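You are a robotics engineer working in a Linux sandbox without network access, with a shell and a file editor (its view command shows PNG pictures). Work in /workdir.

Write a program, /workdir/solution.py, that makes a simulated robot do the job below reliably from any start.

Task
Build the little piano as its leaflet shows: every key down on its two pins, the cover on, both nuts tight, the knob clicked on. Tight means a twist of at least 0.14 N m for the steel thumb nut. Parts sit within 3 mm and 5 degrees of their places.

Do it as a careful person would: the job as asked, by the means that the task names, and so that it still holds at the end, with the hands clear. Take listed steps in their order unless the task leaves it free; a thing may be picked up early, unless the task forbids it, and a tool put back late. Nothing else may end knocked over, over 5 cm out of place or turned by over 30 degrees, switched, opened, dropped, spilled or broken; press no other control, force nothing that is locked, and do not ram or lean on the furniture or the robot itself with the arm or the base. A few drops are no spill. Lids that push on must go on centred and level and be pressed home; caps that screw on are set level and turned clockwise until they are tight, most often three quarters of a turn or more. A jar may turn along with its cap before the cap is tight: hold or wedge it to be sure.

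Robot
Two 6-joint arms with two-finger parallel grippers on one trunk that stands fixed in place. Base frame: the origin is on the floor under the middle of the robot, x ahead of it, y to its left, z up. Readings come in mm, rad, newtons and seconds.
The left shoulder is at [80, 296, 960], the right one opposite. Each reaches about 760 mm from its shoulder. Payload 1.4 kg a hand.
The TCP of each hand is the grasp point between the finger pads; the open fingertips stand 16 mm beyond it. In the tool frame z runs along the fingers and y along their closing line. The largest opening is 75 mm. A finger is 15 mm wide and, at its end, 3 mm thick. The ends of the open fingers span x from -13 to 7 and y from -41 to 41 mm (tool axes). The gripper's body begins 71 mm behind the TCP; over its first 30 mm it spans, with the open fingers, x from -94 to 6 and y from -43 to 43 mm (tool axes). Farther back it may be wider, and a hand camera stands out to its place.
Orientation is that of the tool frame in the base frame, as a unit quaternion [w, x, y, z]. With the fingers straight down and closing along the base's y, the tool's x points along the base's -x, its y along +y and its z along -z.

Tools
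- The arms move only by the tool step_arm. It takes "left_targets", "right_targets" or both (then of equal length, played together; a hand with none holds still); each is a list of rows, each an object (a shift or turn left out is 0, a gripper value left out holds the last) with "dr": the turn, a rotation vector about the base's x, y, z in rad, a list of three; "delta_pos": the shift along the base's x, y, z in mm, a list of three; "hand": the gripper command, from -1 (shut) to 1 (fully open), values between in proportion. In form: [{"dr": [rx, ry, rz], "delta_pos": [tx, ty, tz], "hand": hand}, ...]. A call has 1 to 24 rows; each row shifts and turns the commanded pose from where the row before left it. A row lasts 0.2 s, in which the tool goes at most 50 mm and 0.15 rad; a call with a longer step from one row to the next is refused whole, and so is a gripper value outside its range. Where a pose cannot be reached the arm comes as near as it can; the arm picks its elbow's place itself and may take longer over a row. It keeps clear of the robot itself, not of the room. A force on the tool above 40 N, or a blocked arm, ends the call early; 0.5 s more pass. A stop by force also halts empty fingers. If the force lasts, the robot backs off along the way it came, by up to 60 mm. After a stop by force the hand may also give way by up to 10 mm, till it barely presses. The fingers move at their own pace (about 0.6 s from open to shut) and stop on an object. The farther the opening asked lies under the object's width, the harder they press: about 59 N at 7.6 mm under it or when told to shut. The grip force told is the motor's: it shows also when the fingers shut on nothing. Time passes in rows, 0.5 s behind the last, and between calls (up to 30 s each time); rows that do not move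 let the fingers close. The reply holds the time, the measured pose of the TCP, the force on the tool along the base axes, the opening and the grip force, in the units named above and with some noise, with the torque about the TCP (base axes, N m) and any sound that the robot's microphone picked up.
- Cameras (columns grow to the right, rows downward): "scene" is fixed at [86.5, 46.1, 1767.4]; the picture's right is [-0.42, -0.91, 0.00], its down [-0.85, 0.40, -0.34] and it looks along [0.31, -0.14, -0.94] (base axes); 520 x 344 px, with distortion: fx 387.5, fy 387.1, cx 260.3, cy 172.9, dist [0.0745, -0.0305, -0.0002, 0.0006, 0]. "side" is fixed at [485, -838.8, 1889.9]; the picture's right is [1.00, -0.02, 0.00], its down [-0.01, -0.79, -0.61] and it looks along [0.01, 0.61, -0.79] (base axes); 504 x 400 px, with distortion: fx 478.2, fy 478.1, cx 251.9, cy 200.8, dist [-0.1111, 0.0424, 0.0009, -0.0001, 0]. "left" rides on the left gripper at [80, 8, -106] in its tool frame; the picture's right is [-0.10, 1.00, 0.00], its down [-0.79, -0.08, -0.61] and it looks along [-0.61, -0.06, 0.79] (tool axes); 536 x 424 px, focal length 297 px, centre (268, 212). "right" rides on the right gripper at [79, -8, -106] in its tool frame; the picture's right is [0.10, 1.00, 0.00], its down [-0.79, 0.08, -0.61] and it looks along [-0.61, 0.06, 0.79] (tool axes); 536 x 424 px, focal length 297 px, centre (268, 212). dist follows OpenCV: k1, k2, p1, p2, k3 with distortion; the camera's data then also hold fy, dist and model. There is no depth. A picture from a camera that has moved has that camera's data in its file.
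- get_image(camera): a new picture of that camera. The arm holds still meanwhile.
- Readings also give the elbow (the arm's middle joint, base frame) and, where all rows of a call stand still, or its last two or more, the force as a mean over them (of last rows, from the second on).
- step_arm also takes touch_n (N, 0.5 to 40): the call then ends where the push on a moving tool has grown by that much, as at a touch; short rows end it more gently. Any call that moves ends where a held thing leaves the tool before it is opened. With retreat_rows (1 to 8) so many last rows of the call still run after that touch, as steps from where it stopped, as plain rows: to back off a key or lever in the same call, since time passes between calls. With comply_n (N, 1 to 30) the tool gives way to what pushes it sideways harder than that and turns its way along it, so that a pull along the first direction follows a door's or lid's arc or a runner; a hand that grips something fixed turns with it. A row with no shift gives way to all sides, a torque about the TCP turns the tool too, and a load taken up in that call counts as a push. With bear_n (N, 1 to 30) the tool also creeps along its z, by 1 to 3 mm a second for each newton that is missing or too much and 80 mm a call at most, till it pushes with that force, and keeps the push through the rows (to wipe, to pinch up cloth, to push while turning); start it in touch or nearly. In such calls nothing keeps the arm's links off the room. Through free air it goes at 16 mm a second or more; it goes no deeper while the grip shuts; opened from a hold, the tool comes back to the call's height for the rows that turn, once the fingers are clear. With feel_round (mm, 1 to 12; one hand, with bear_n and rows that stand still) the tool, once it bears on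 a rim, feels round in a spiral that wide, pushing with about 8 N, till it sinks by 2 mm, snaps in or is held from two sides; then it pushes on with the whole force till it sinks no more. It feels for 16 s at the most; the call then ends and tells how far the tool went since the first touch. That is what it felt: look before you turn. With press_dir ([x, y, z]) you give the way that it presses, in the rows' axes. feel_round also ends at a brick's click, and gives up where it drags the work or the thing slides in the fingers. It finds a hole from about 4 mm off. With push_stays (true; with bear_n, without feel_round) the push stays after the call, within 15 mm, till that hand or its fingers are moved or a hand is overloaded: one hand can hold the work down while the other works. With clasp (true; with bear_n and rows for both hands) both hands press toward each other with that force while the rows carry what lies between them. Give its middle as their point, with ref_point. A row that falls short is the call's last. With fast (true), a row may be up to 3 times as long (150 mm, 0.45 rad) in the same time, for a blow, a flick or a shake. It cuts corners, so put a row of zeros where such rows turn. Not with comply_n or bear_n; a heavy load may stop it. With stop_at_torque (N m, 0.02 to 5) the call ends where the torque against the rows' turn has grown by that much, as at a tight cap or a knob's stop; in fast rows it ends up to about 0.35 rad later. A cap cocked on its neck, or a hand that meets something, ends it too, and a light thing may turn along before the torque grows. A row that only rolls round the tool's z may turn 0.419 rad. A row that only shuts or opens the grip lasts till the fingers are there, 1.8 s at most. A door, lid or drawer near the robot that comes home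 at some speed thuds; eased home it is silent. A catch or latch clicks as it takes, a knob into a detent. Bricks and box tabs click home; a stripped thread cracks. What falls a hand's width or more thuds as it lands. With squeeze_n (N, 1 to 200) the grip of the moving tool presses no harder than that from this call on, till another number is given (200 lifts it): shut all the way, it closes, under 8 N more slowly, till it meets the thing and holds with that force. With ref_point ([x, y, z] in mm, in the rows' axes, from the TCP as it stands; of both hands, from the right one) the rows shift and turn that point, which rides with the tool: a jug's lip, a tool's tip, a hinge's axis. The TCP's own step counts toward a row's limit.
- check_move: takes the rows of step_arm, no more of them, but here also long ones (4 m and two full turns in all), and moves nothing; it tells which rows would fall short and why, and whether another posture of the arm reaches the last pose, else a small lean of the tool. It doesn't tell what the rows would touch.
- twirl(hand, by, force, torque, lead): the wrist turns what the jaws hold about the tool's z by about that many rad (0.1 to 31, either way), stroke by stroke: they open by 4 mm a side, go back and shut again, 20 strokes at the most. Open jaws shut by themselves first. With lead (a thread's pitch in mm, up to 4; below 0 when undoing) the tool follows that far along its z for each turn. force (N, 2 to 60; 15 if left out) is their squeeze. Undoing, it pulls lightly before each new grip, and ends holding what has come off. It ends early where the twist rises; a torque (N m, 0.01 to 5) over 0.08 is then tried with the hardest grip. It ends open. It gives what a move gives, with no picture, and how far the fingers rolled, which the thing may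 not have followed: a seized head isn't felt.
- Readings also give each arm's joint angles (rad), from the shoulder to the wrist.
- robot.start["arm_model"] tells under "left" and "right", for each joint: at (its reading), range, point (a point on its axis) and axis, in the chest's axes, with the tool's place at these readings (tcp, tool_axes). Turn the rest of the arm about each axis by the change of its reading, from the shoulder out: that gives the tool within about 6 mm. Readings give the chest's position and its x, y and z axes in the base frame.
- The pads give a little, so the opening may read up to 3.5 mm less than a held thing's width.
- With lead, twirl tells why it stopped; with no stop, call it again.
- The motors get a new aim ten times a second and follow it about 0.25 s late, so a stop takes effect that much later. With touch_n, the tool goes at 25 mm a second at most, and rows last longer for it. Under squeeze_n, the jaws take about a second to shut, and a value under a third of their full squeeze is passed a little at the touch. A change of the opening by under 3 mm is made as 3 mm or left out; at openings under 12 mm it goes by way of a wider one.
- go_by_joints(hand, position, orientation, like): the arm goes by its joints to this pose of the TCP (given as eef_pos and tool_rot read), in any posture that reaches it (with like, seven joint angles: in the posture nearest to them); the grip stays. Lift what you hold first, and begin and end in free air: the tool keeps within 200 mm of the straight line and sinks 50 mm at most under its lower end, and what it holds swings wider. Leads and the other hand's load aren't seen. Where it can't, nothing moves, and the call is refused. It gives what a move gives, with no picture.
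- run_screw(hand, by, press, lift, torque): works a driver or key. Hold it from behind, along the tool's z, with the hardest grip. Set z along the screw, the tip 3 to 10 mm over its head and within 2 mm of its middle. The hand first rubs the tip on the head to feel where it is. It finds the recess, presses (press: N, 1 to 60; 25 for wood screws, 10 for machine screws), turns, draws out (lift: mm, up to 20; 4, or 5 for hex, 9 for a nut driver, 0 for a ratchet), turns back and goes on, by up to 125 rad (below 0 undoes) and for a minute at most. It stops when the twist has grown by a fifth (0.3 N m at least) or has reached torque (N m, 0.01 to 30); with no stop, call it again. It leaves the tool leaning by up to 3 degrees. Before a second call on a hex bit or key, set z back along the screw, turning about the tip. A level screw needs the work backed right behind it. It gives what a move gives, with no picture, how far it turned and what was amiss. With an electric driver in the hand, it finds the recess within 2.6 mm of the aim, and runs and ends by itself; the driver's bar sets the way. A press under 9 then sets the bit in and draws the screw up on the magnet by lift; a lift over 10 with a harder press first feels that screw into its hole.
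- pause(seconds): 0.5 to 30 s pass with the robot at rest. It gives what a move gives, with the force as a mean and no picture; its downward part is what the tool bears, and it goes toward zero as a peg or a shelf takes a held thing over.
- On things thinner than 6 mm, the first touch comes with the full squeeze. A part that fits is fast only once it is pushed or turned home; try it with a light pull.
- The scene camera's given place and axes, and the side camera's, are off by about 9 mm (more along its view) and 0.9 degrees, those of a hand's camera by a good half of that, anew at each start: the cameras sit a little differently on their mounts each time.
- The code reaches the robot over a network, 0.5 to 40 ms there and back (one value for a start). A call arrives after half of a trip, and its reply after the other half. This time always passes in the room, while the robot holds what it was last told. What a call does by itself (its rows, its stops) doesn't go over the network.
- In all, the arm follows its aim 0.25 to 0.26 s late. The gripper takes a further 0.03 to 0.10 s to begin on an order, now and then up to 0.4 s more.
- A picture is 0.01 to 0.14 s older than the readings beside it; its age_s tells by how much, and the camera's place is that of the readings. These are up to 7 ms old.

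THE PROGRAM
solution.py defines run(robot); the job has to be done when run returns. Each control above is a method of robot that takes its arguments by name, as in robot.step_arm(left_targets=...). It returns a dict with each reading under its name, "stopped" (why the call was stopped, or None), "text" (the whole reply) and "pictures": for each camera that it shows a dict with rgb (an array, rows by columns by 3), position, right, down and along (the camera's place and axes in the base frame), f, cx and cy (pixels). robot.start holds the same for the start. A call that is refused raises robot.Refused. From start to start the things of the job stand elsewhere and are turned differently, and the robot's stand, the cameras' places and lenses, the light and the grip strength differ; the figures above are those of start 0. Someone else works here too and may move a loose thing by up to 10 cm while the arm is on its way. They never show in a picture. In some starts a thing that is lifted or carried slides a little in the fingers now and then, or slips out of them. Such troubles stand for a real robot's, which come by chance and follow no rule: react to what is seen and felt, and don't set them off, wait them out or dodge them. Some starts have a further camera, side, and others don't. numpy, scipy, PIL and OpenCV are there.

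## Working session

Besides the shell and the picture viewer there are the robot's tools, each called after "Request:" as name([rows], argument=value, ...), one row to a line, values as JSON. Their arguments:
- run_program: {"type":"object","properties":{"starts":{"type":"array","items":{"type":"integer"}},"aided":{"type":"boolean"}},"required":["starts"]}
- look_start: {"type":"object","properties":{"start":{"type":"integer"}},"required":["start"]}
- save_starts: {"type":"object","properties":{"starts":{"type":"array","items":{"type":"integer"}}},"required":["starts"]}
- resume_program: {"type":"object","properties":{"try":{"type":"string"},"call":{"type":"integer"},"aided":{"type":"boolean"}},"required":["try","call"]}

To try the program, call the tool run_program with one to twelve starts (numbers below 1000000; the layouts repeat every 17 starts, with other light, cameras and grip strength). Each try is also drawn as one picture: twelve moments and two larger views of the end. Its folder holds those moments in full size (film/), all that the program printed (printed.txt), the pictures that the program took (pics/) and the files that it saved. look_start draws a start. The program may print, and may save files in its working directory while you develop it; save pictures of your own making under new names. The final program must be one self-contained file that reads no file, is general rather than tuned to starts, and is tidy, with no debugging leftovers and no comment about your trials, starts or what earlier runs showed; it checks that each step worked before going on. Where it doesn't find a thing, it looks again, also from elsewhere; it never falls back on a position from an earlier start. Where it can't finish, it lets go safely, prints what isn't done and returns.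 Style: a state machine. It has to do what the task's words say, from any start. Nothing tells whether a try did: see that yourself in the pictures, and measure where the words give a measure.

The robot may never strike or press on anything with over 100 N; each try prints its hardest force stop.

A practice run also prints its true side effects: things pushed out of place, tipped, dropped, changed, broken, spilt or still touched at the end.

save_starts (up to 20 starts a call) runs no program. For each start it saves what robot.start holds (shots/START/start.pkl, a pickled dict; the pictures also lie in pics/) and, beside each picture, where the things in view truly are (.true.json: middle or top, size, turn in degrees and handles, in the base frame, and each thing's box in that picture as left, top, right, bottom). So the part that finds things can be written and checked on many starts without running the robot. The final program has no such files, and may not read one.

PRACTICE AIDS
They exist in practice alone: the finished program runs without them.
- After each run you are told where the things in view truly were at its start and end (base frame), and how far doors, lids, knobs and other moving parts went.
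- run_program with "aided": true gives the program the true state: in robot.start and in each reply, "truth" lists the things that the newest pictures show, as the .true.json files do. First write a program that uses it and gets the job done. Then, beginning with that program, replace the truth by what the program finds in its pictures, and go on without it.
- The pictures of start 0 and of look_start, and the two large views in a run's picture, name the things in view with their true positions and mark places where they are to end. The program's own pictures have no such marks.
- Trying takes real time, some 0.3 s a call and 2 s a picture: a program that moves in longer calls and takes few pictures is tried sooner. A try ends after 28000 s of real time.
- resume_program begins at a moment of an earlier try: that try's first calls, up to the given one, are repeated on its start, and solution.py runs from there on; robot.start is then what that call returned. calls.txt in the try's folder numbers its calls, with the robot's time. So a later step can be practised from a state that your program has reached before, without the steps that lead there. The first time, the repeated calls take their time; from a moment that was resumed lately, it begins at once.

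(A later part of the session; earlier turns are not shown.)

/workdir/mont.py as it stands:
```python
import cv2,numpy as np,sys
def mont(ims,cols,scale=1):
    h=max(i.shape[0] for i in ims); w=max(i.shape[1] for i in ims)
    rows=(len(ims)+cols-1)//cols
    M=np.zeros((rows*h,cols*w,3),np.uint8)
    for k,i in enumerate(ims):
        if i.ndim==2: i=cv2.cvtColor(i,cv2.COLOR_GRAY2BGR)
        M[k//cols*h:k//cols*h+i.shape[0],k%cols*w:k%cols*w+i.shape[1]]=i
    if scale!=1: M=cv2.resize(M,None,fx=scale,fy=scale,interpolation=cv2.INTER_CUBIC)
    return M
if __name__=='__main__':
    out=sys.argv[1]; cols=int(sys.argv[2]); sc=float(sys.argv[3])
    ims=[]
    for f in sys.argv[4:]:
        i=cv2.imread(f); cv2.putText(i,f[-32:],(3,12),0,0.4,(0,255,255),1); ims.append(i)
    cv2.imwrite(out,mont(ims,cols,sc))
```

View /workdir/v/a.png

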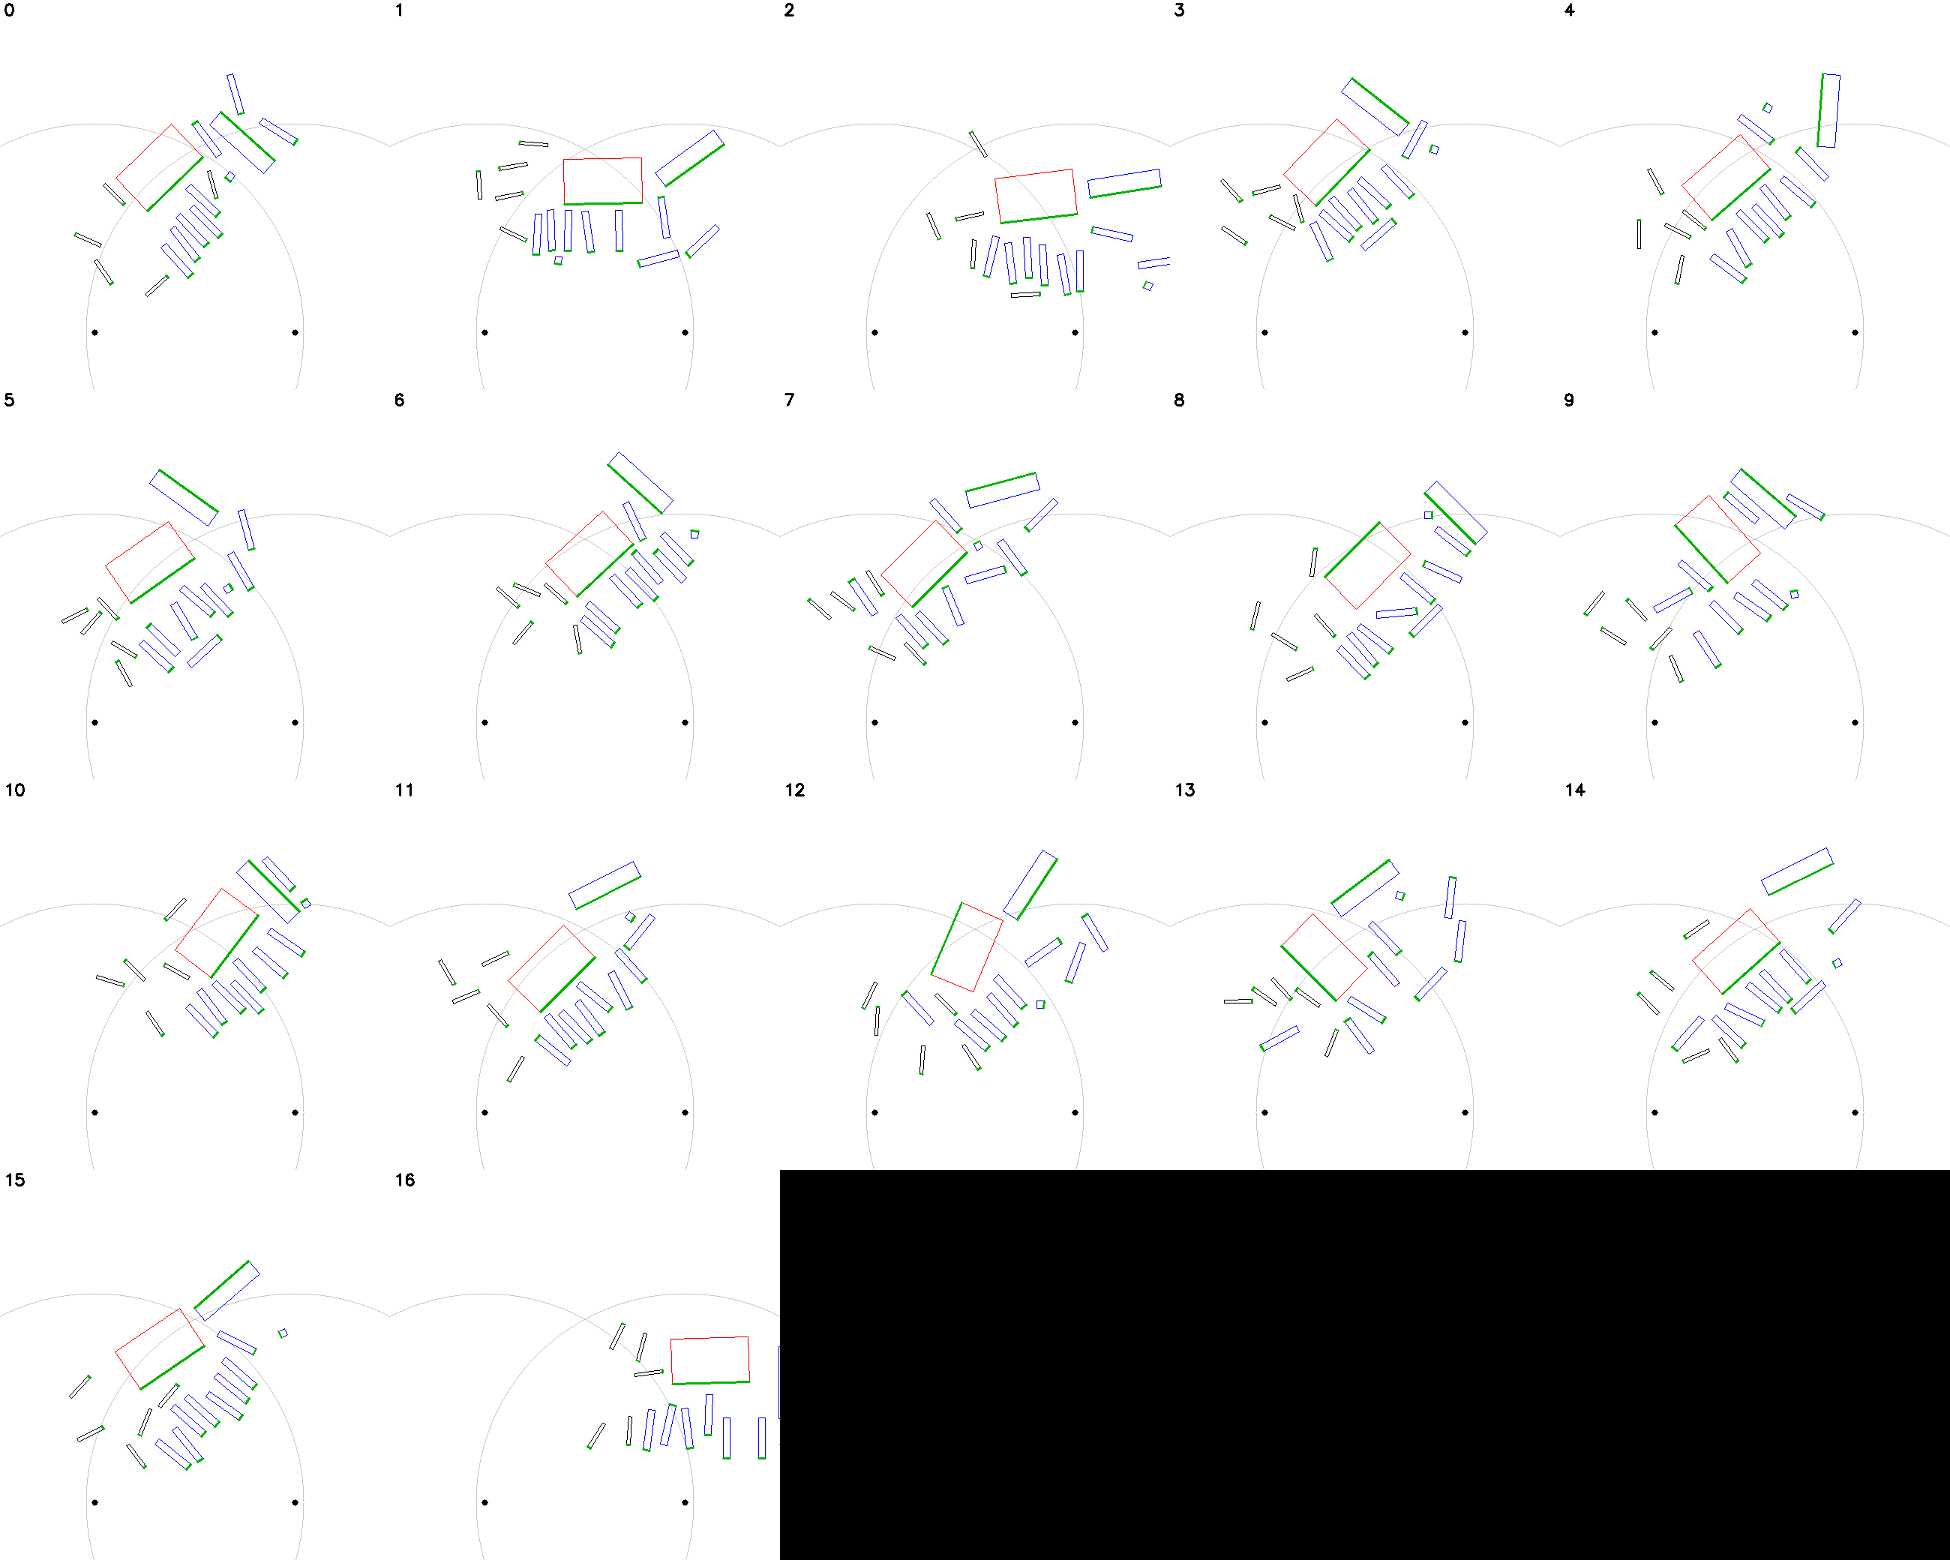

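```bash
cd /workdir; cat > xlib.py <<'E'
import numpy as np, pickle
from scipy.spatial.transform import Rotation as Rot
def q2R(q): return Rot.from_quat([q[1],q[2],q[3],q[0]]).as_matrix()
def R2q(R):
    x,y,z,w=Rot.from_matrix(R).as_quat(); return [w,x,y,z]
def Rz(a): return Rot.from_rotvec([0,0,a]).as_matrix()
def Ry(a): return Rot.from_rotvec([0,a,0]).as_matrix()
DOWN=np.diag([-1.,1,-1])
def tool(yaw,pitch=0): return Rz(np.radians(yaw))@Ry(-np.radians(pitch))@DOWN
class Arm:
    def __init__(s,robot,h):
        s.r=robot;s.h=h;s.up(robot.start);s.cp=s.p.copy();s.cR=s.R.copy()
    def up(s,o):
        s.o=o;s.p=np.array(o[s.h+'_eef_pos']);s.R=q2R(o[s.h+'_tool_rot'])
    def go(s,p,R,hand=None,v=35,**kw):
        d=np.array(p,float)-s.cp; w=Rot.from_matrix(R@s.cR.T).as_rotvec()
        n=int(max(1,np.ceil(np.linalg.norm(d)/v),np.ceil(np.linalg.norm(w)/0.14)))
        row={'delta_pos':(d/n).tolist(),'dr':(w/n).tolist()}
        if hand is not None: row['hand']=hand
        k=n
        while k>0:
            m=min(k,24);k-=m
            o=s.r.step_arm(**{s.h+'_targets':[row]*m},**kw);s.up(o)
        s.cp=np.array(p,float);s.cR=R
        print(s.h,'t',o['time_s'],'cmd',s.cp.round(1),'err',(s.p-s.cp).round(1),np.degrees(Rot.from_matrix(s.R@R.T).as_rotvec()).round(2),'F',o[s.h+'_wrist_force'],'stop',o['stopped'],list(o['pictures']) if 'pictures' in o else None)
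        return o
    def pic(s):
        return s.r.get_image(camera=s.h)
E
cat xlib.py > solution.py; cat >> solution.py <<'E'
def run(robot):
    print([a for a in dir(robot) if not a.startswith('__')])
    L=Arm(robot,'left');Rr=Arm(robot,'right')
    o=L.go([480,130,980],tool(40,10)); print(o['text']); o=L.pic(); print(o['text']); print(o.keys())
    L.go([560,200,980],tool(44,20)); L.pic()
    L.go([590,300,980],tool(44,20)); L.pic()
    L.go([670,220,980],tool(44,20)); L.pic()
    L.go([590,300,900],tool(44,20)); L.pic()
    L.go([630,250,900],tool(44,20)); L.pic()
    L.go([690,190,900],tool(44,20)); L.pic()
    L.go([548,106,900],tool(44,0)); L.pic()
    L.go([548,106,840],tool(44,0)); L.pic()
    L.go([548,106,840],tool(44,-25)); L.pic()
    L.go([510,140,830],tool(44,0)); L.pic()
    L.go([510,140,830],tool(-46,0)); L.pic()
    L.go([350,10,830],tool(44,0)); L.pic()
    L.go([350,10,800],tool(-46,0)); L.pic()
    L.go([330,315,800],tool(-46,0)); L.pic()
    L.go([330,315,800],tool(44,0)); L.pic()
    L.go([310,190,800],tool(44,0)); L.pic()
    L.go([310,250,950],tool(0,0))
    Rr.go([600,-140,950],tool(0,0)); Rr.pic()
    Rr.go([620,-140,820],tool(48,0)); Rr.pic()
    Rr.go([620,-140,820],tool(-42,0)); Rr.pic()
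    Rr.go([520,-110,800],tool(0,0)); Rr.pic()
    robot.get_image(camera='scene')
E
```

```text
(no output)
```

Request:
run_program(starts=[0], aided=true)

```text
start 0: the program ran to its end; ended at 38 s after 44 calls; force stops 0; side effects: none; picture: runs/002_start0/film.png
truly, at the start (base frame, mm): red piano case middle [548.0, 106.0, 766.0], turned -46.0 degrees; white piano key middle [655.0, -247.0, 746.0], turned -32.0 degrees; white piano key middle [362.0, 8.0, 746.0], turned -46.0 degrees; white piano key middle [450.0, -24.0, 746.0], turned -43.0 degrees; white piano key middle [273.0, 53.0, 746.0], turned -48.0 degrees; white piano key middle [632.0, -36.0, 746.0], turned 126.0 degrees; white piano key middle [766.0, -120.0, 746.0], turned -74.0 degrees; white piano key middle [322.0, 30.0, 746.0], turned -52.0 degrees; white piano key middle [388.0, -32.0, 746.0], turned -45.0 degrees; black piano key middle [469.0, 240.0, 750.0], turned -44.0 degrees; black piano key middle [239.0, 271.0, 750.0], turned -55.0 degrees; black piano key middle [197.0, 113.0, 750.0], turned 42.0 degrees; black piano key middle [333.0, 317.0, 750.0], turned 157.0 degrees; black piano key middle [498.0, -52.0, 750.0], turned -75.0 degrees; grey key cover middle [621.0, -140.0, 747.0], turned 48.0 degrees; steel thumb nut middle [521.0, -104.0, 747.0], turned -130.0 degrees
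truly, at the end (base frame, mm): red piano case middle [548.0, 106.0, 766.0], turned -46.0 degrees; white piano key middle [655.0, -247.0, 746.0], turned -32.0 degrees; white piano key middle [362.0, 8.0, 746.0], turned -46.0 degrees; white piano key middle [450.0, -24.0, 746.0], turned -43.0 degrees; white piano key middle [273.0, 53.0, 746.0], turned -48.0 degrees; white piano key middle [632.0, -36.0, 746.0], turned 126.0 degrees; white piano key middle [766.0, -120.0, 746.0], turned -74.0 degrees; white piano key middle [322.0, 30.0, 746.0], turned -52.0 degrees; white piano key middle [388.0, -32.0, 746.0], turned -45.0 degrees; black piano key middle [469.0, 240.0, 750.0], turned -44.0 degrees; black piano key middle [239.0, 271.0, 750.0], turned -55.0 degrees; black piano key middle [197.0, 113.0, 750.0], turned 42.0 degrees; black piano key middle [333.0, 317.0, 750.0], turned 157.0 degrees; black piano key middle [498.0, -52.0, 750.0], turned -75.0 degrees; grey key cover middle [621.0, -140.0, 747.0], turned 48.0 degrees; steel thumb nut middle [521.0, -104.0, 747.0], turned -130.0 degrees
[[1.0, 0.0, 0.0], [0.0, 1.0, 0.0], [0.0, 0.0, 1.0]]
taken
dict_keys(['stopped', 'text', 'taken', 'truth', 'pictures'])
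left t 2.8 cmd [560. 200. 980.] err [-60.3 -34.4  -0.3] [-4.3   4.19 -4.39] F [-2.8, 0.4, -2.1] stop None []
left t 3.9 cmd [590. 300. 980.] err [-60.5 -33.7  -0.8] [-3.9   4.09 -4.31] F [-7.6, 0.9, -2.0] stop None []
left t 4.7 cmd [670. 220. 980.] err [-139.8   46.9   -2. ] [-3.87  3.98 -4.21] F [0.5, -0.5, -0.6] stop None []
left t 6.1 cmd [590. 300. 900.] err [-139.1   46.1   -3.7] [-3.95  4.58 -4.41] F [2.5, 0.1, 1.2] stop None []
left t 7.0 cmd [630. 250. 900.] err [-140.9   46.2   -1.2] [-4.37  4.17 -4.62] F [-5.2, -0.4, -0.9] stop None []
left t 8.2 cmd [690. 190. 900.] err [-1.415e+02  4.700e+01 -1.000e-01] [-4.27  4.21 -4.6 ] F [-8.6, 0.2, -0.7] stop None []
left t 9.8 cmd [548. 106. 900.] err [-140.2   49.4   -4.1] [-5.04  3.28 -4.29] F [3.8, -1.6, 0.2] stop None []
left t 10.8 cmd [548. 106. 840.] err [-137.7   49.5    0.7] [-5.2   2.47 -4.19] F [1.5, -0.4, 1.3] stop None []
left t 12.1 cmd [548. 106. 840.] err [-141.    46.5   -1.2] [-6.07  1.64 -3.25] F [-3.3, -0.5, -0.1] stop None []
left t 13.5 cmd [510. 140. 830.] err [-138.7   47.7   -3.5] [-5.4   3.26 -4.08] F [5.1, -1.2, -1.3] stop None []
left t 16.6 cmd [510. 140. 830.] err [-141.1   47.3   -3.4] [ 2.95  5.48 -3.89] F [-2.8, 3.2, -0.6] stop None []
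left t 19.6 cmd [350.  10. 830.] err [-138.7   47.4   -2.1] [-5.06  3.03 -4.55] F [2.2, -3.1, -0.8] stop None []
left t 22.5 cmd [350.  10. 800.] err [-139.6   47.2   -0.9] [ 2.71  5.2  -2.46] F [-1.5, 4.5, 0.9] stop None []
left t 23.3 cmd [330. 315. 800.] err [-119.3 -258.1   -1.2] [ 2.66  5.1  -2.46] F [0.1, -0.8, 1.4] stop None []
left t 26.3 cmd [330. 315. 800.] err [-120.2 -257.1   -2.9] [-5.02  2.92 -2.95] F [1.6, -1.2, -0.7] stop None []
left t 27.1 cmd [310. 190. 800.] err [-103.4 -157.8   -2.2] [-5.27  2.94 -2.7 ] F [-3.2, 3.4, 0.8] stop None []
left t 29.0 cmd [310. 250. 950.] err [-105.4 -158.8   -4.5] [-1.49  6.19 -2.87] F [1.3, -1.5, 0.7] stop None []
right t 31.1 cmd [ 600. -140.  950.] err [-111.5 -119.1   -1.2] [ 0.23 -4.13 -0.34] F [-8.6, -0.1, -3.9] stop None []
right t 32.9 cmd [ 620. -140.  820.] err [-128.4 -118.5    5.5] [-0.27 -0.24 -0.35] F [2.4, 0.1, -0.2] stop None []
right t 35.9 cmd [ 620. -140.  820.] err [-131.2 -117.4   -0.5] [-0.18  0.81  0.53] F [-1.7, -0.4, 0.3] stop None []
right t 37.8 cmd [ 520. -110.  800.] err [-130.4 -119.     1.3] [-0.23  0.46 -0.23] F [3.7, 1.6, -0.9] stop None []
```

```bash
cd /workdir; ls runs/002_start0 runs/002_start0/*/ | head -80; head -c 4000 runs/002_start0/printed.txt; cat runs/002_start0/calls.txt | head -20
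```

```text
runs/002_start0:
calls.txt
film
film.png
pics
printed.txt
solution.py

runs/002_start0/film/:
00_0s.png
01_6s.png
02_6s.png
03_12s.png
04_20s.png
05_20s.png
06_26s.png
07_26s.png
08_33s.png
09_38s.png
10_38s.png
11_38s.png

runs/002_start0/pics/:
000_left.json
000_left.png
000_right.json
000_right.png
000_scene.json
000_scene.png
000_side.json
000_side.png
002_left.json
002_left.png
004_left.json
004_left.png
006_left.json
006_left.png
008_left.json
008_left.png
011_left.json
011_left.png
013_left.json
013_left.png
015_left.json
015_left.png
017_left.json
017_left.png
019_left.json
019_left.png
022_left.json
022_left.png
024_left.json
024_left.png
026_left.json
026_left.png
029_left.json
029_left.png
031_left.json
031_left.png
033_left.json
033_left.png
036_left.json
036_left.png
038_left.json
038_left.png
041_right.json
041_right.png
044_right.json
044_right.png
046_right.json
046_right.png
048_right.json
048_right.png
049_scene.json
049_scene.png
['Refused', '_answer', '_n', 'start']
left t 1.8 cmd [480. 130. 980.] err [-10.7   7.2   1.8] [-0.65  0.07 -2.33] F [-6.8, 3.1, -4.3] stop None []
time_s: 1.8
left_eef_pos: [469.3, 137.2, 981.8]
left_tool_rot: [0.08, -0.322, 0.943, 0.023]
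left_wrist_force: [-6.8, 3.1, -4.3]
left_wrist_torque: [-0.01, 0.0, -0.04]
left_width: 75.0
left_finger_force: 0.0
left_joint angles: [0.346, 0.745, 0.0, 0.775, 1.525, 1.705, 0.997]
left_elbow: [247.0, 232.1, 1154.2]
left hand out of reach, approached as far as the arm can: row 6 (row 6: joint 4 at its end (1 is at the shoulder); short by 13.0 mm and 0.035 rad)
right_eef_pos: [284.1, -429.8, 959.8]
right_tool_rot: [-0.005, 0.0, 1.0, -0.005]
right_wrist_force: [-0.3, 0.0, 0.2]
right_wrist_torque: [-0.01, 0.01, -0.01]
right_width: 75.0
right_finger_force: 0.1
right_joint angles: [-0.443, 0.106, 0.0, 1.796, 1.244, 1.585, -0.443]
right_elbow: [103.0, -321.1, 1223.0]
left joints allow a turn about the tool's z of: [0.0, -1.047]
chest position: [0.1, -0.1, 960.0]
chest axes: [[1.0, 0.0, 0.0], [0.0, 1.0, 0.0], [0.0, 0.0, 1.0]]
taken
dict_keys(['stopped', 'text', 'taken', 'truth', 'pictures'])
left t 2.8 cmd [560. 200. 980.] err [-60.3 -34.4  -0.3] [-4.3   4.19 -4.39] F [-2.8, 0.4, -2.1] stop None []
left t 3.9 cmd [590. 300. 980.] err [-60.5 -33.7  -0.8] [-3.9   4.09 -4.31] F [-7.6, 0.9, -2.0] stop None []
left t 4.7 cmd [670. 220. 980.] err [-139.8   46.9   -2. ] [-3.87  3.98 -4.21] F [0.5, -0.5, -0.6] stop None []
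left t 6.1 cmd [590. 300. 900.] err [-139.1   46.1   -3.7] [-3.95  4.58 -4.41] F [2.5, 0.1, 1.2] stop None []
left t 7.0 cmd [630. 250. 900.] err [-140.9   46.2   -1.2] [-4.37  4.17 -4.62] F [-5.2, -0.4, -0.9] stop None []
left t 8.2 cmd [690. 190. 900.] err [-1.415e+02  4.700e+01 -1.000e-01] [-4.27  4.21 -4.6 ] F [-8.6, 0.2, -0.7] stop None []
left t 9.8 cmd [548. 106. 900.] err [-140.2   49.4   -4.1] [-5.04  3.28 -4.29] F [3.8, -1.6, 0.2] stop None []
left t 10.8 cmd [548. 106. 840.] err [-137.7   49.5    0.7] [-5.2   2.47 -4.19] F [1.5, -0.4, 1.3] stop None []
left t 12.1 cmd [548. 106. 840.] err [-141.    46.5   -1.2] [-6.07  1.64 -3.25] F [-3.3, -0.5, -0.1] stop None []
left t 13.5 cmd [510. 140. 830.] err [-138.7   47.7   -3.5] [-5.4   3.26 -4.08] F [5.1, -1.2, -1.3] stop None []
left t 16.6 cmd [510. 140. 830.] err [-141.1   47.3   -3.4] [ 2.95  5.48 -3.89] F [-2.8, 3.2, -0.6] stop None []
left t 19.6 cmd [350.  10. 830.] err [-138.7   47.4   -2.1] [-5.06  3.03 -4.55] F [2.2, -3.1, -0.8] stop None []
left t 22.5 cmd [350.  10. 800.] err [-139.6   47.2   -0.9] [ 2.71  5.2  -2.46] F [-1.5, 4.5, 0.9] stop None []
left t 23.3 cmd [330. 315. 800.] err [-119.3 -258.1   -1.2] [ 2.66  5.1  -2.46] F [0.1, -0.8, 1.4] stop None []
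left t 26.3 cmd [330. 315. 800.] err [-120.2 -257.1   -2.9] [-5.02  2.92 -2.95] F [1.6, -1.2, -0.7] stop None []
left t 27.1 cmd [310. 190. 800.] err [-103.4 -157.8   -2.2] [-5.27  2.94 -2.7 ] F [-3.2, 3.4, 0.8] stop None []
left t 29.0 cmd [310. 250. 950.] err [-105.4 -158.8   -4.5] [-1.49  6.19 -2.87] F [1.3, -1.5, 0.7] stop None []
right t 31.1 cmd [ 600. -140.  950.] err [-111.5 -119.1   -1.2] [ 0.23 -4.13 -0.34] F [-8.6, -0.1, -3.9] stop None []
right t 32.9 cmd [ 620. -140.  820.] err [-128.4 -118.5    5.5] [-0.27 -0.24 -0.35] F [2.4, 0.1, -0.2] stop None []
right t 35.9 cmd [ 620. -140.  820.] err [-131.2 -117.4   -0.5] [-0.18  0.81  0.53] F [-1.7, -0.4, 0.3] stop None []
right t 37.8 cmd [ 520. -110.  800.] err [-130.4 -119.     1.3] [-0.23  0.46 -0.23] F [3.7, 1.6, -0.9] stop None []
1 1.8 s step_arm
2 1.8 s get_image
3 2.8 s step_arm
4 2.8 s get_image
5 3.9 s step_arm
6 3.9 s get_image
7 4.7 s step_arm
8 4.7 s get_image
9 6.1 s step_arm
10 6.1 s get_image
11 7.0 s step_arm
12 7.1 s get_image
13 8.2 s step_arm
14 8.2 s get_image
15 9.8 s step_arm
16 9.8 s get_image
17 10.8 s step_arm
18 10.8 s get_image
19 12.1 s step_arm
20 12.2 s get_image
```

View /workdir/runs/002_start0/film.png

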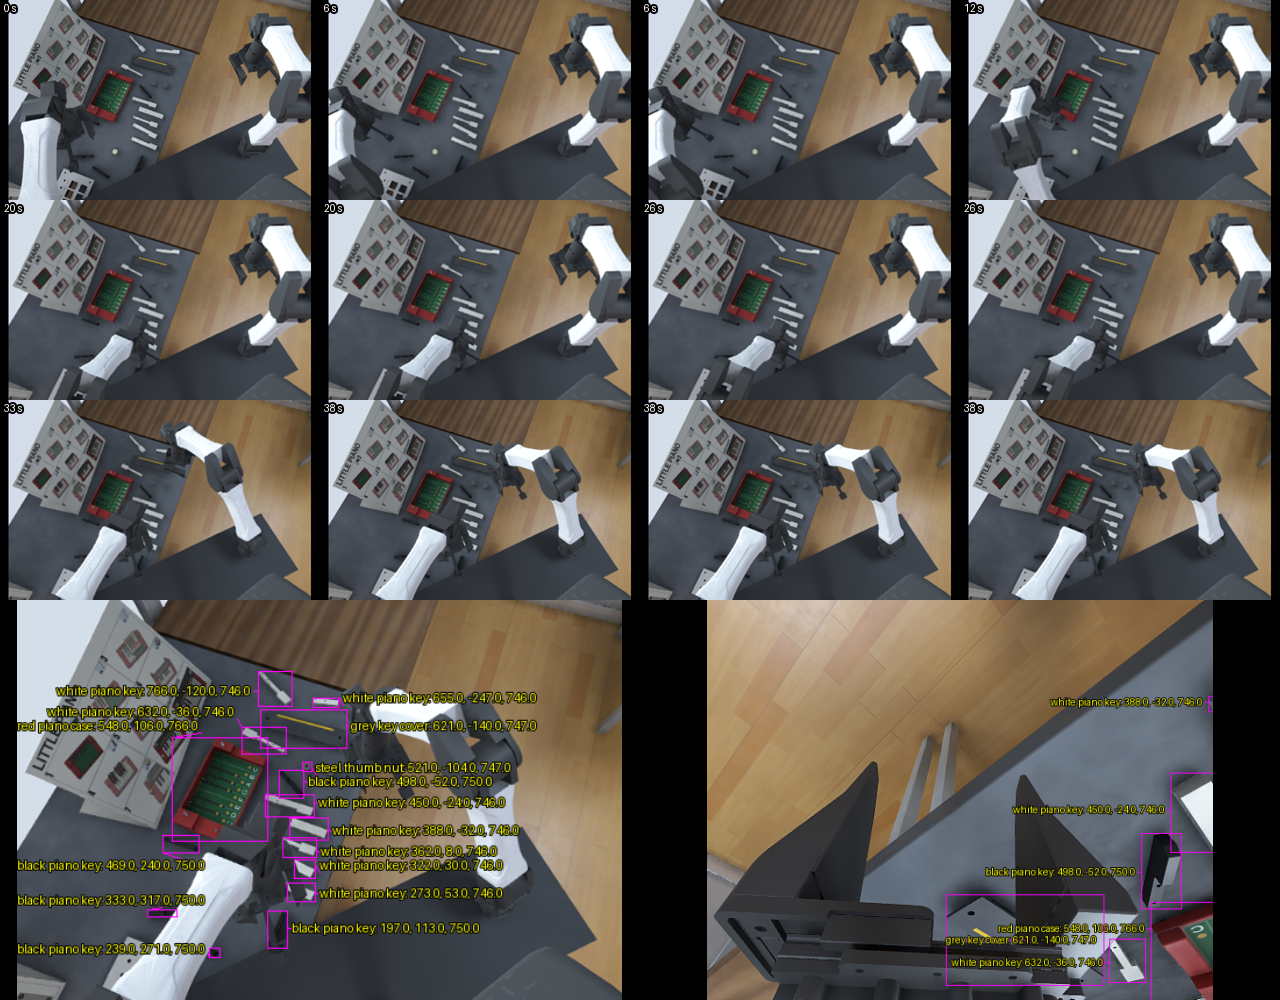

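```bash
cd /workdir; cat > rot.py <<'E'
import cv2,sys
from mont import mont
out=sys.argv[1]; cols=int(sys.argv[2]); sc=float(sys.argv[3])
ims=[]
for f in sys.argv[4:]:
    i=cv2.imread(f)
    if 'left' in f or 'right' in f: i=cv2.rotate(i,cv2.ROTATE_180)
    cv2.putText(i,f.split('/')[-1],(3,12),0,0.45,(0,255,255),1); ims.append(i)
cv2.imwrite(out,mont(ims,cols,sc))
E
python3 rot.py v/a.png 3 1 runs/002_start0/pics/0{02,04,06,08,11,13,15,17,19,22,24,26}_left.png
```

```text
(no output)
```

View /workdir/v/a.png

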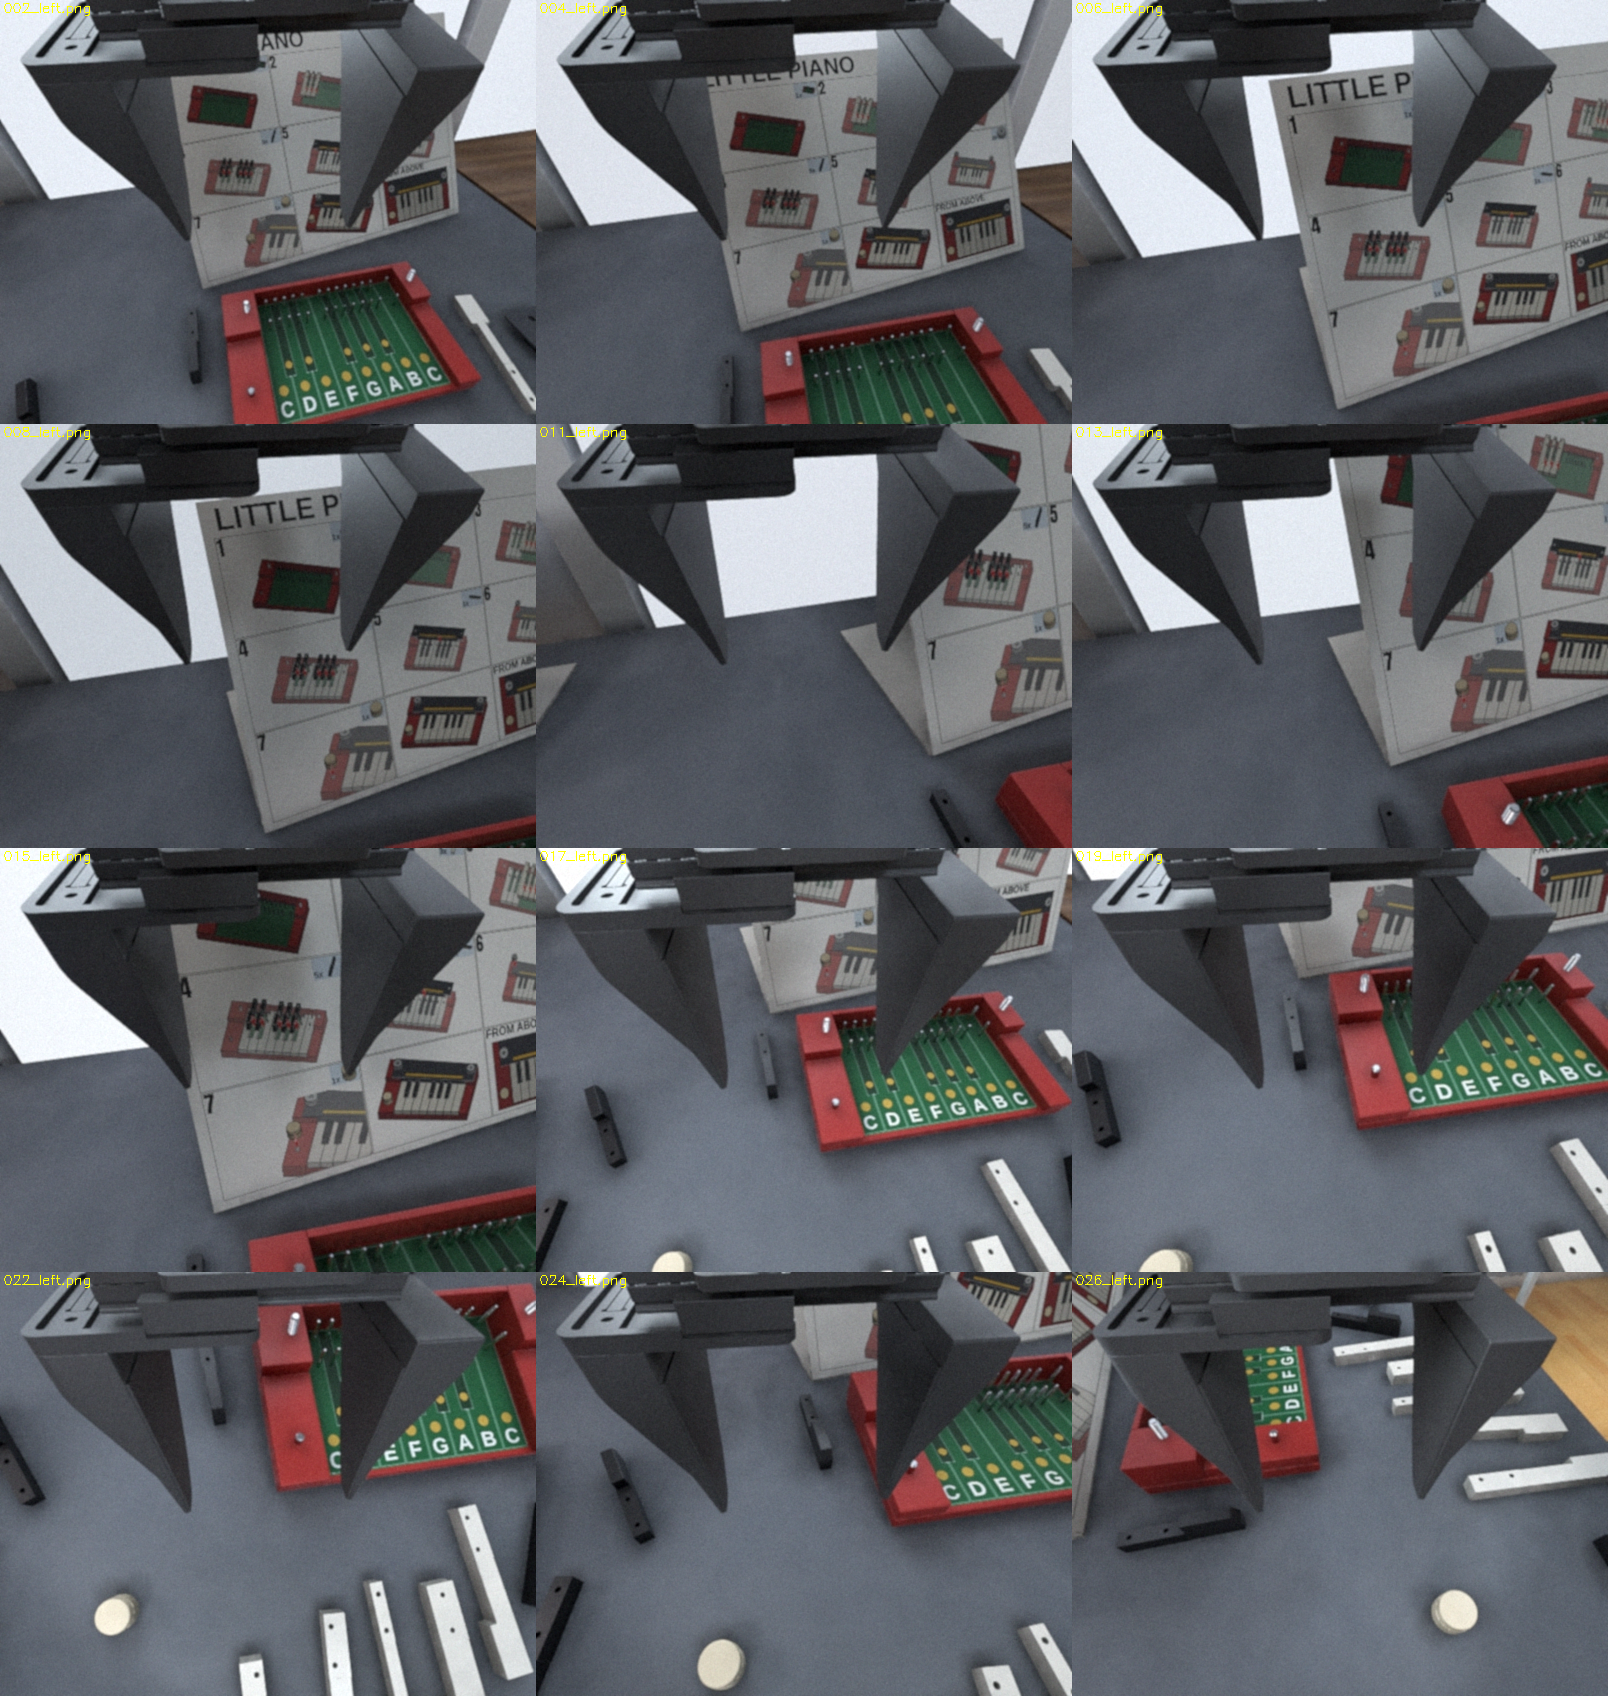

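```bash
cd /workdir; cat > kin.py <<'E'
import numpy as np
from scipy.spatial.transform import Rotation as Rot
def rodr(ax,a):
    K=np.array([[0,-ax[2],ax[1]],[ax[2],0,-ax[0]],[-ax[1],ax[0],0]])
    return np.eye(3)+np.sin(a)*K+(1-np.cos(a))*K@K
class Kin:
    def __init__(s,start,h):
        m=start['arm_model'][h]; idx=[0,1,3,4,5,6]; s.idx=idx
        c=np.array(start['chest position'])
        s.at=np.array(m['at'])[idx]; s.rng=np.array(m['range'])[idx]
        s.pt=np.array(m['point'])[idx]+c; ax=np.array(m['axis'])[idx]; s.ax=ax/np.linalg.norm(ax,axis=1)[:,None]
        s.tcp=np.array(m['tcp'])+c; s.R0=Rot.from_matrix(np.array(m['tool_axes']).T).as_matrix()
    def fk(s,q,jac=False):
        R=np.eye(3);t=np.zeros(3);P=[];A=[]
        for i in range(6):
            P.append(R@s.pt[i]+t);A.append(R@s.ax[i])
            Ri=rodr(s.ax[i],q[i]-s.at[i]); t=t+R@(s.pt[i]-Ri@s.pt[i]); R=R@Ri
        p=R@s.tcp+t; RR=R@s.R0
        if not jac: return p,RR
        P=np.array(P);A=np.array(A)
        return p,RR,np.vstack([np.cross(A,p-P).T,A.T]),P
    def ik(s,p,R,q0=None,it=60):
        q=(s.at if q0 is None else q0).copy()
        W=np.array([1,1,1,200,200,200.])
        for _ in range(it):
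            pp,RR,J,_=s.fk(q,True)
            e=np.r_[p-pp,Rot.from_matrix(R@RR.T).as_rotvec()]*W
            if np.abs(e).max()<0.05: break
            J=J*W[:,None]
            dq=np.linalg.solve(J.T@J+50*np.eye(6),J.T@e)
            dq*=min(1,0.4/np.abs(dq).max())
            q=np.clip(q+dq,s.rng[:,0],s.rng[:,1])
        return q,np.linalg.norm(e)
E
cat > t1.py <<'E'
import pickle
from kin import *
from xlib import *
st=pickle.load(open('shots/0/start.pkl','rb'))
K=Kin(st,'left')
print(K.fk(np.array([0.346, 0.745, 0.775, 1.525, 1.705, 0.997])))
print(q2R([0.08, -0.322, 0.943, 0.023]))
for z in (750,780,820,860,900,950,1000):
  for pitch in (0,-15,15):
    ok=[]
    for r in range(0,800,10):
        q,e=K.ik(np.array([60+r,300,z]),tool(0,pitch),np.array([0,0.8,1.,1.,1.57,0]))
        if e<1: ok.append(r)
    print(z,pitch,min(ok),max(ok))
for r in range(100,760,60):
    print(r,K.ik(np.array([60+r,300,760]),tool(0,0),np.array([0,0.8,1.,1.,1.57,0])))
for y in (-60,0,60):
    print(y,K.ik(np.array([460,300,760]),tool(y,0),np.array([0,0.8,1.,1.,1.57,0])))
K=Kin(st,'right')
for y in (-60,0,60):
    print(y,K.ik(np.array([460,-300,760]),tool(y,0),np.array([0,0.8,1.,1.,1.57,0])))
E
python3 t1.py
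python3 - <<'E'
import cv2
from mont import mont
a=cv2.rotate(cv2.imread('/workdir/runs/002_start0/pics/015_left.png'),cv2.ROTATE_180)[0:370,160:536]
b=cv2.rotate(cv2.imread('/workdir/runs/002_start0/pics/017_left.png'),cv2.ROTATE_180)[100:330,220:536]
cv2.imwrite('/workdir/v/a.png',mont([a,b],2,2.5))
E
```

```text
(array([469.44089477, 137.02526727, 981.59362783]), array([[-0.78037856, -0.6104931 ,  0.13530515],
       [-0.60336628,  0.7919734 ,  0.09341985],
       [-0.16419026, -0.00873571, -0.98639001]]))
[[-0.77980161 -0.61105633  0.13608678]
 [-0.60369531  0.79154523  0.0949111 ]
 [-0.16571487 -0.00814312 -0.98614009]]
750 0 60 490
750 -15 0 430
750 15 120 550
780 0 40 490
780 -15 0 420
780 15 100 550
820 0 0 480
820 -15 0 410
820 15 10 540
860 0 0 470
860 -15 0 390
860 15 10 530
900 0 0 450
900 -15 0 360
900 15 10 520
950 0 30 410
950 -15 30 300
950 15 30 500
1000 0 90 350Traceback (most recent call last):
  File "/workdir/t1.py", line 14, in <module>
    print(z,pitch,min(ok),max(ok))
                  ~~~^^^^
ValueError: min() iterable argument is empty
```

View /workdir/v/a.png

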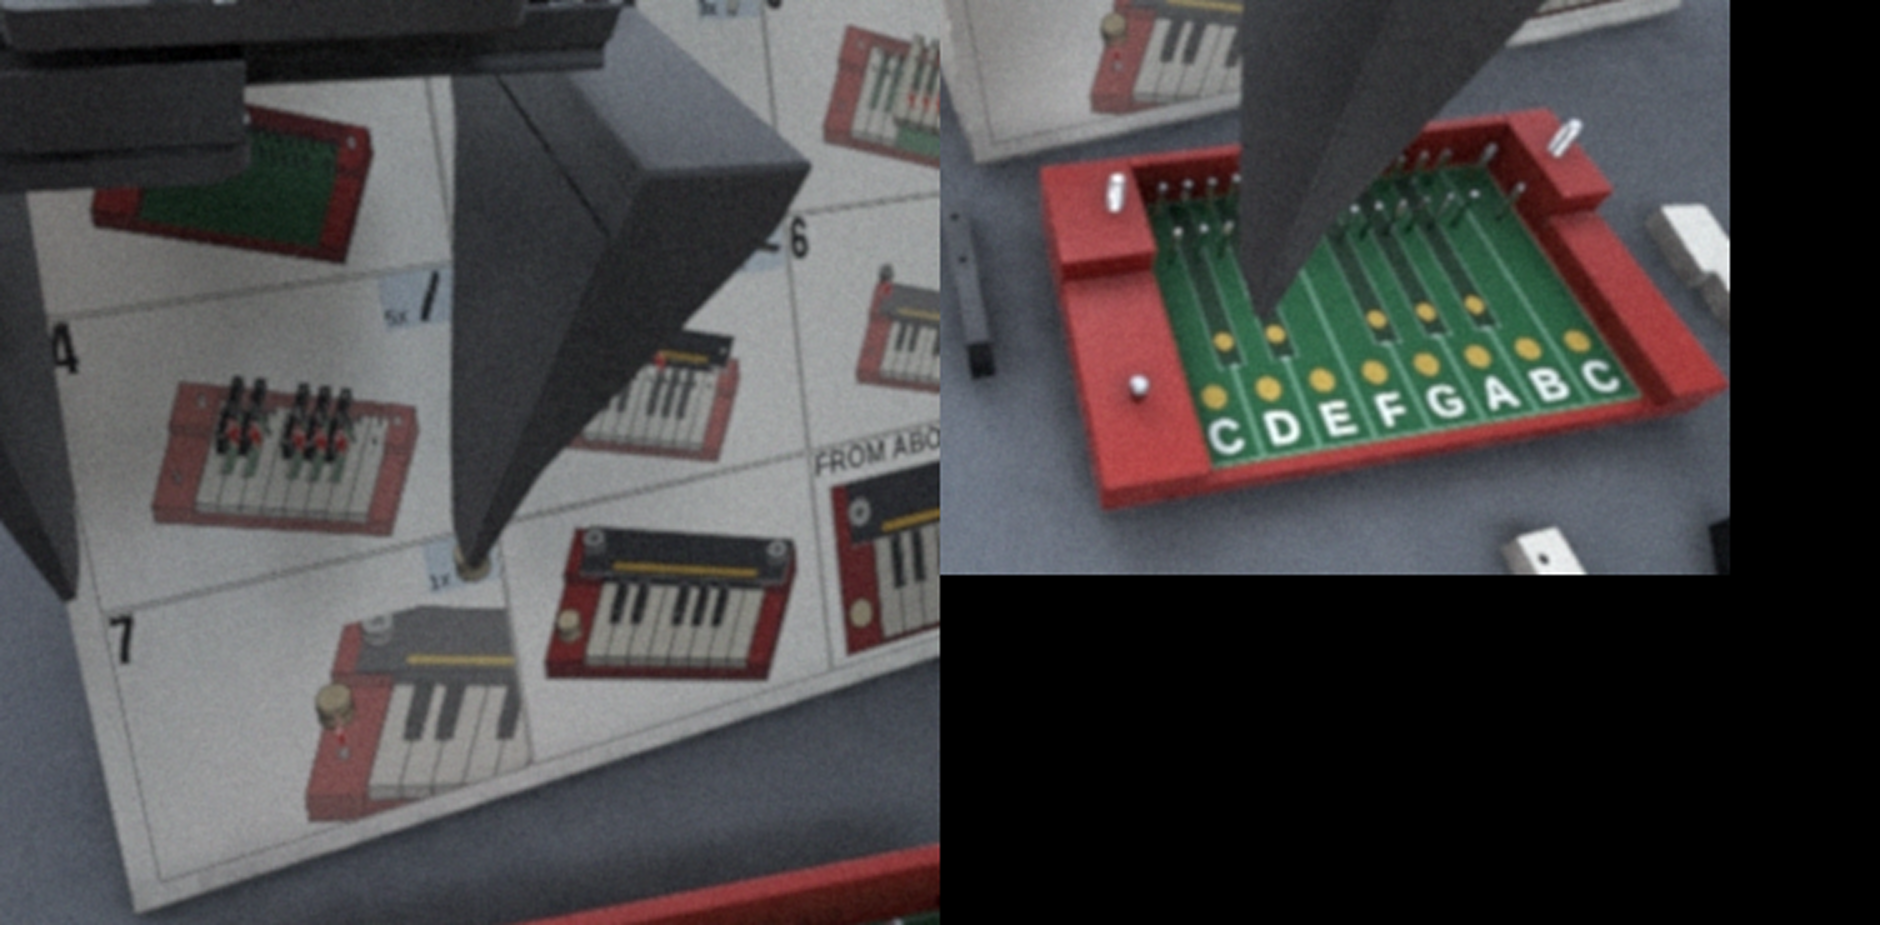

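```bash
cd /workdir; cat > xlib.py <<'E'
import numpy as np, pickle
from scipy.spatial.transform import Rotation as Rot
np.set_printoptions(suppress=True,linewidth=200,precision=3)
def q2R(q): return Rot.from_quat([q[1],q[2],q[3],q[0]]).as_matrix()
def R2q(R):
    x,y,z,w=Rot.from_matrix(R).as_quat(); return [w,x,y,z]
def Rz(a): return Rot.from_rotvec([0,0,a]).as_matrix()
def Ry(a): return Rot.from_rotvec([0,a,0]).as_matrix()
def Rx(a): return Rot.from_rotvec([a,0,0]).as_matrix()
DOWN=np.diag([-1.,1,-1])
def tool(yaw,pitch=0,roll=0): return Rz(np.radians(yaw))@Rx(np.radians(roll))@Ry(-np.radians(pitch))@DOWN
LOG=[]
class Arm:
    def __init__(s,robot,h):
        s.r=robot;s.h=h;s.up(robot.start);s.cp=s.p.copy();s.cR=s.R.copy();s.K=Kin(robot.start,h)
    def up(s,o):
        s.o=o;s.p=np.array(o[s.h+'_eef_pos']);s.R=q2R(o[s.h+'_tool_rot']);s.q=np.array(o[s.h+'_joint angles'])[[0,1,3,4,5,6]]
    def go(s,p,R,hand=None,v=35,quiet=False,still=0,**kw):
        q,e=s.K.ik(np.array(p,float),R,s.q)
        if e>1: print('unreachable',p,e);return None
        d=np.array(p,float)-s.cp; w=Rot.from_matrix(R@s.cR.T).as_rotvec()
        n=int(max(1,np.ceil(np.linalg.norm(d)/v),np.ceil(np.linalg.norm(w)/0.14)))
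        row={'delta_pos':(d/n).tolist(),'dr':(w/n).tolist()}
        if hand is not None: row['hand']=hand
        rows=[row]*n+[{}]*still
        while rows:
            o=s.r.step_arm(**{s.h+'_targets':rows[:24]},**kw);s.up(o);rows=rows[24:]
            LOG.append(('step',s.h,np.array(p,float),R,{k:v for k,v in o.items() if k not in('pictures','truth')}))
        s.cp=np.array(p,float);s.cR=R
        extra=[l for l in o['text'].split('\n') if not l.split(':')[0] in o and 'allow' not in l]
        if not quiet: print(s.h,'t',o['time_s'],'cmd',s.cp.round(1),'err',(s.p-s.cp).round(1),np.degrees(Rot.from_matrix(s.R@R.T).as_rotvec()).round(2),'F',o[s.h+'_wrist_force'],'w',o[s.h+'_width'],'stop',o['stopped'],extra)
        if 'reach' in o['text'] or o['stopped']: s.cp=s.p.copy();s.cR=s.R.copy()
        return o
    def pic(s):
        o=s.r.get_image(camera=s.h)
        LOG.append(('pic',s.h,o['pictures'][s.h],{k:v for k,v in s.o.items() if k not in('pictures','truth')},o.get('truth')))
        return o
    def view(s,*a,**k):
        if s.go(*a,**k): s.pic()
def save(): pickle.dump(LOG,open('log.pkl','wb'))
E
cat kin.py xlib.py > solution.py; cat >> solution.py <<'E'
def run(robot):
    A=Arm(robot,'right')
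    A.go([400,-371,900],tool(0,0))
    for p,y,pt in [((480,-371,900),0,0),((520,-371,850),0,0),((540,-371,830),0,10),((540,-330,825),0,25),((540,-410,825),0,25),((560,-371,830),0,30),
        ((480,-300,830),60,0),((500,-300,830),90,20),((500,-400,830),90,25),((500,-440,830),-60,0),((500,-440,830),-90,20),((500,-340,830),-90,25),((450,-371,830),0,0),((420,-371,800),0,20)]:
        A.view(p,tool(y,pt))
    A.go([500,-371,830],tool(0,0));A.pic()
    for ax in range(3):
        for d in [1,1,1,1,1,1,-1,-1,-1,-1,-1,-1,0,0]:
            p=A.cp.copy();p[ax]+=d;A.go(p,A.cR)
            if d: A.pic()
    A.go([450,-500,850],tool(0,0))
    for p,y,pt in [((440,-600,800),0,0),((380,-600,790),0,20),((415,-620,790),-90,0),((415,-620,780),-90,25),((330,-600,780),-90,25),((260,-591,790),0,0),((260,-591,770),0,25),
      ((300,-480,790),0,0),((300,-380,790),0,0),((300,-280,790),0,0),((260,-280,790),60,0),((260,-200,790),60,25),((400,-220,790),30,0),((400,-200,780),90,25),((400,-100,780),60,10)]:
        A.view(p,tool(y,pt))
    save()
E
```

```text
(no output)
```

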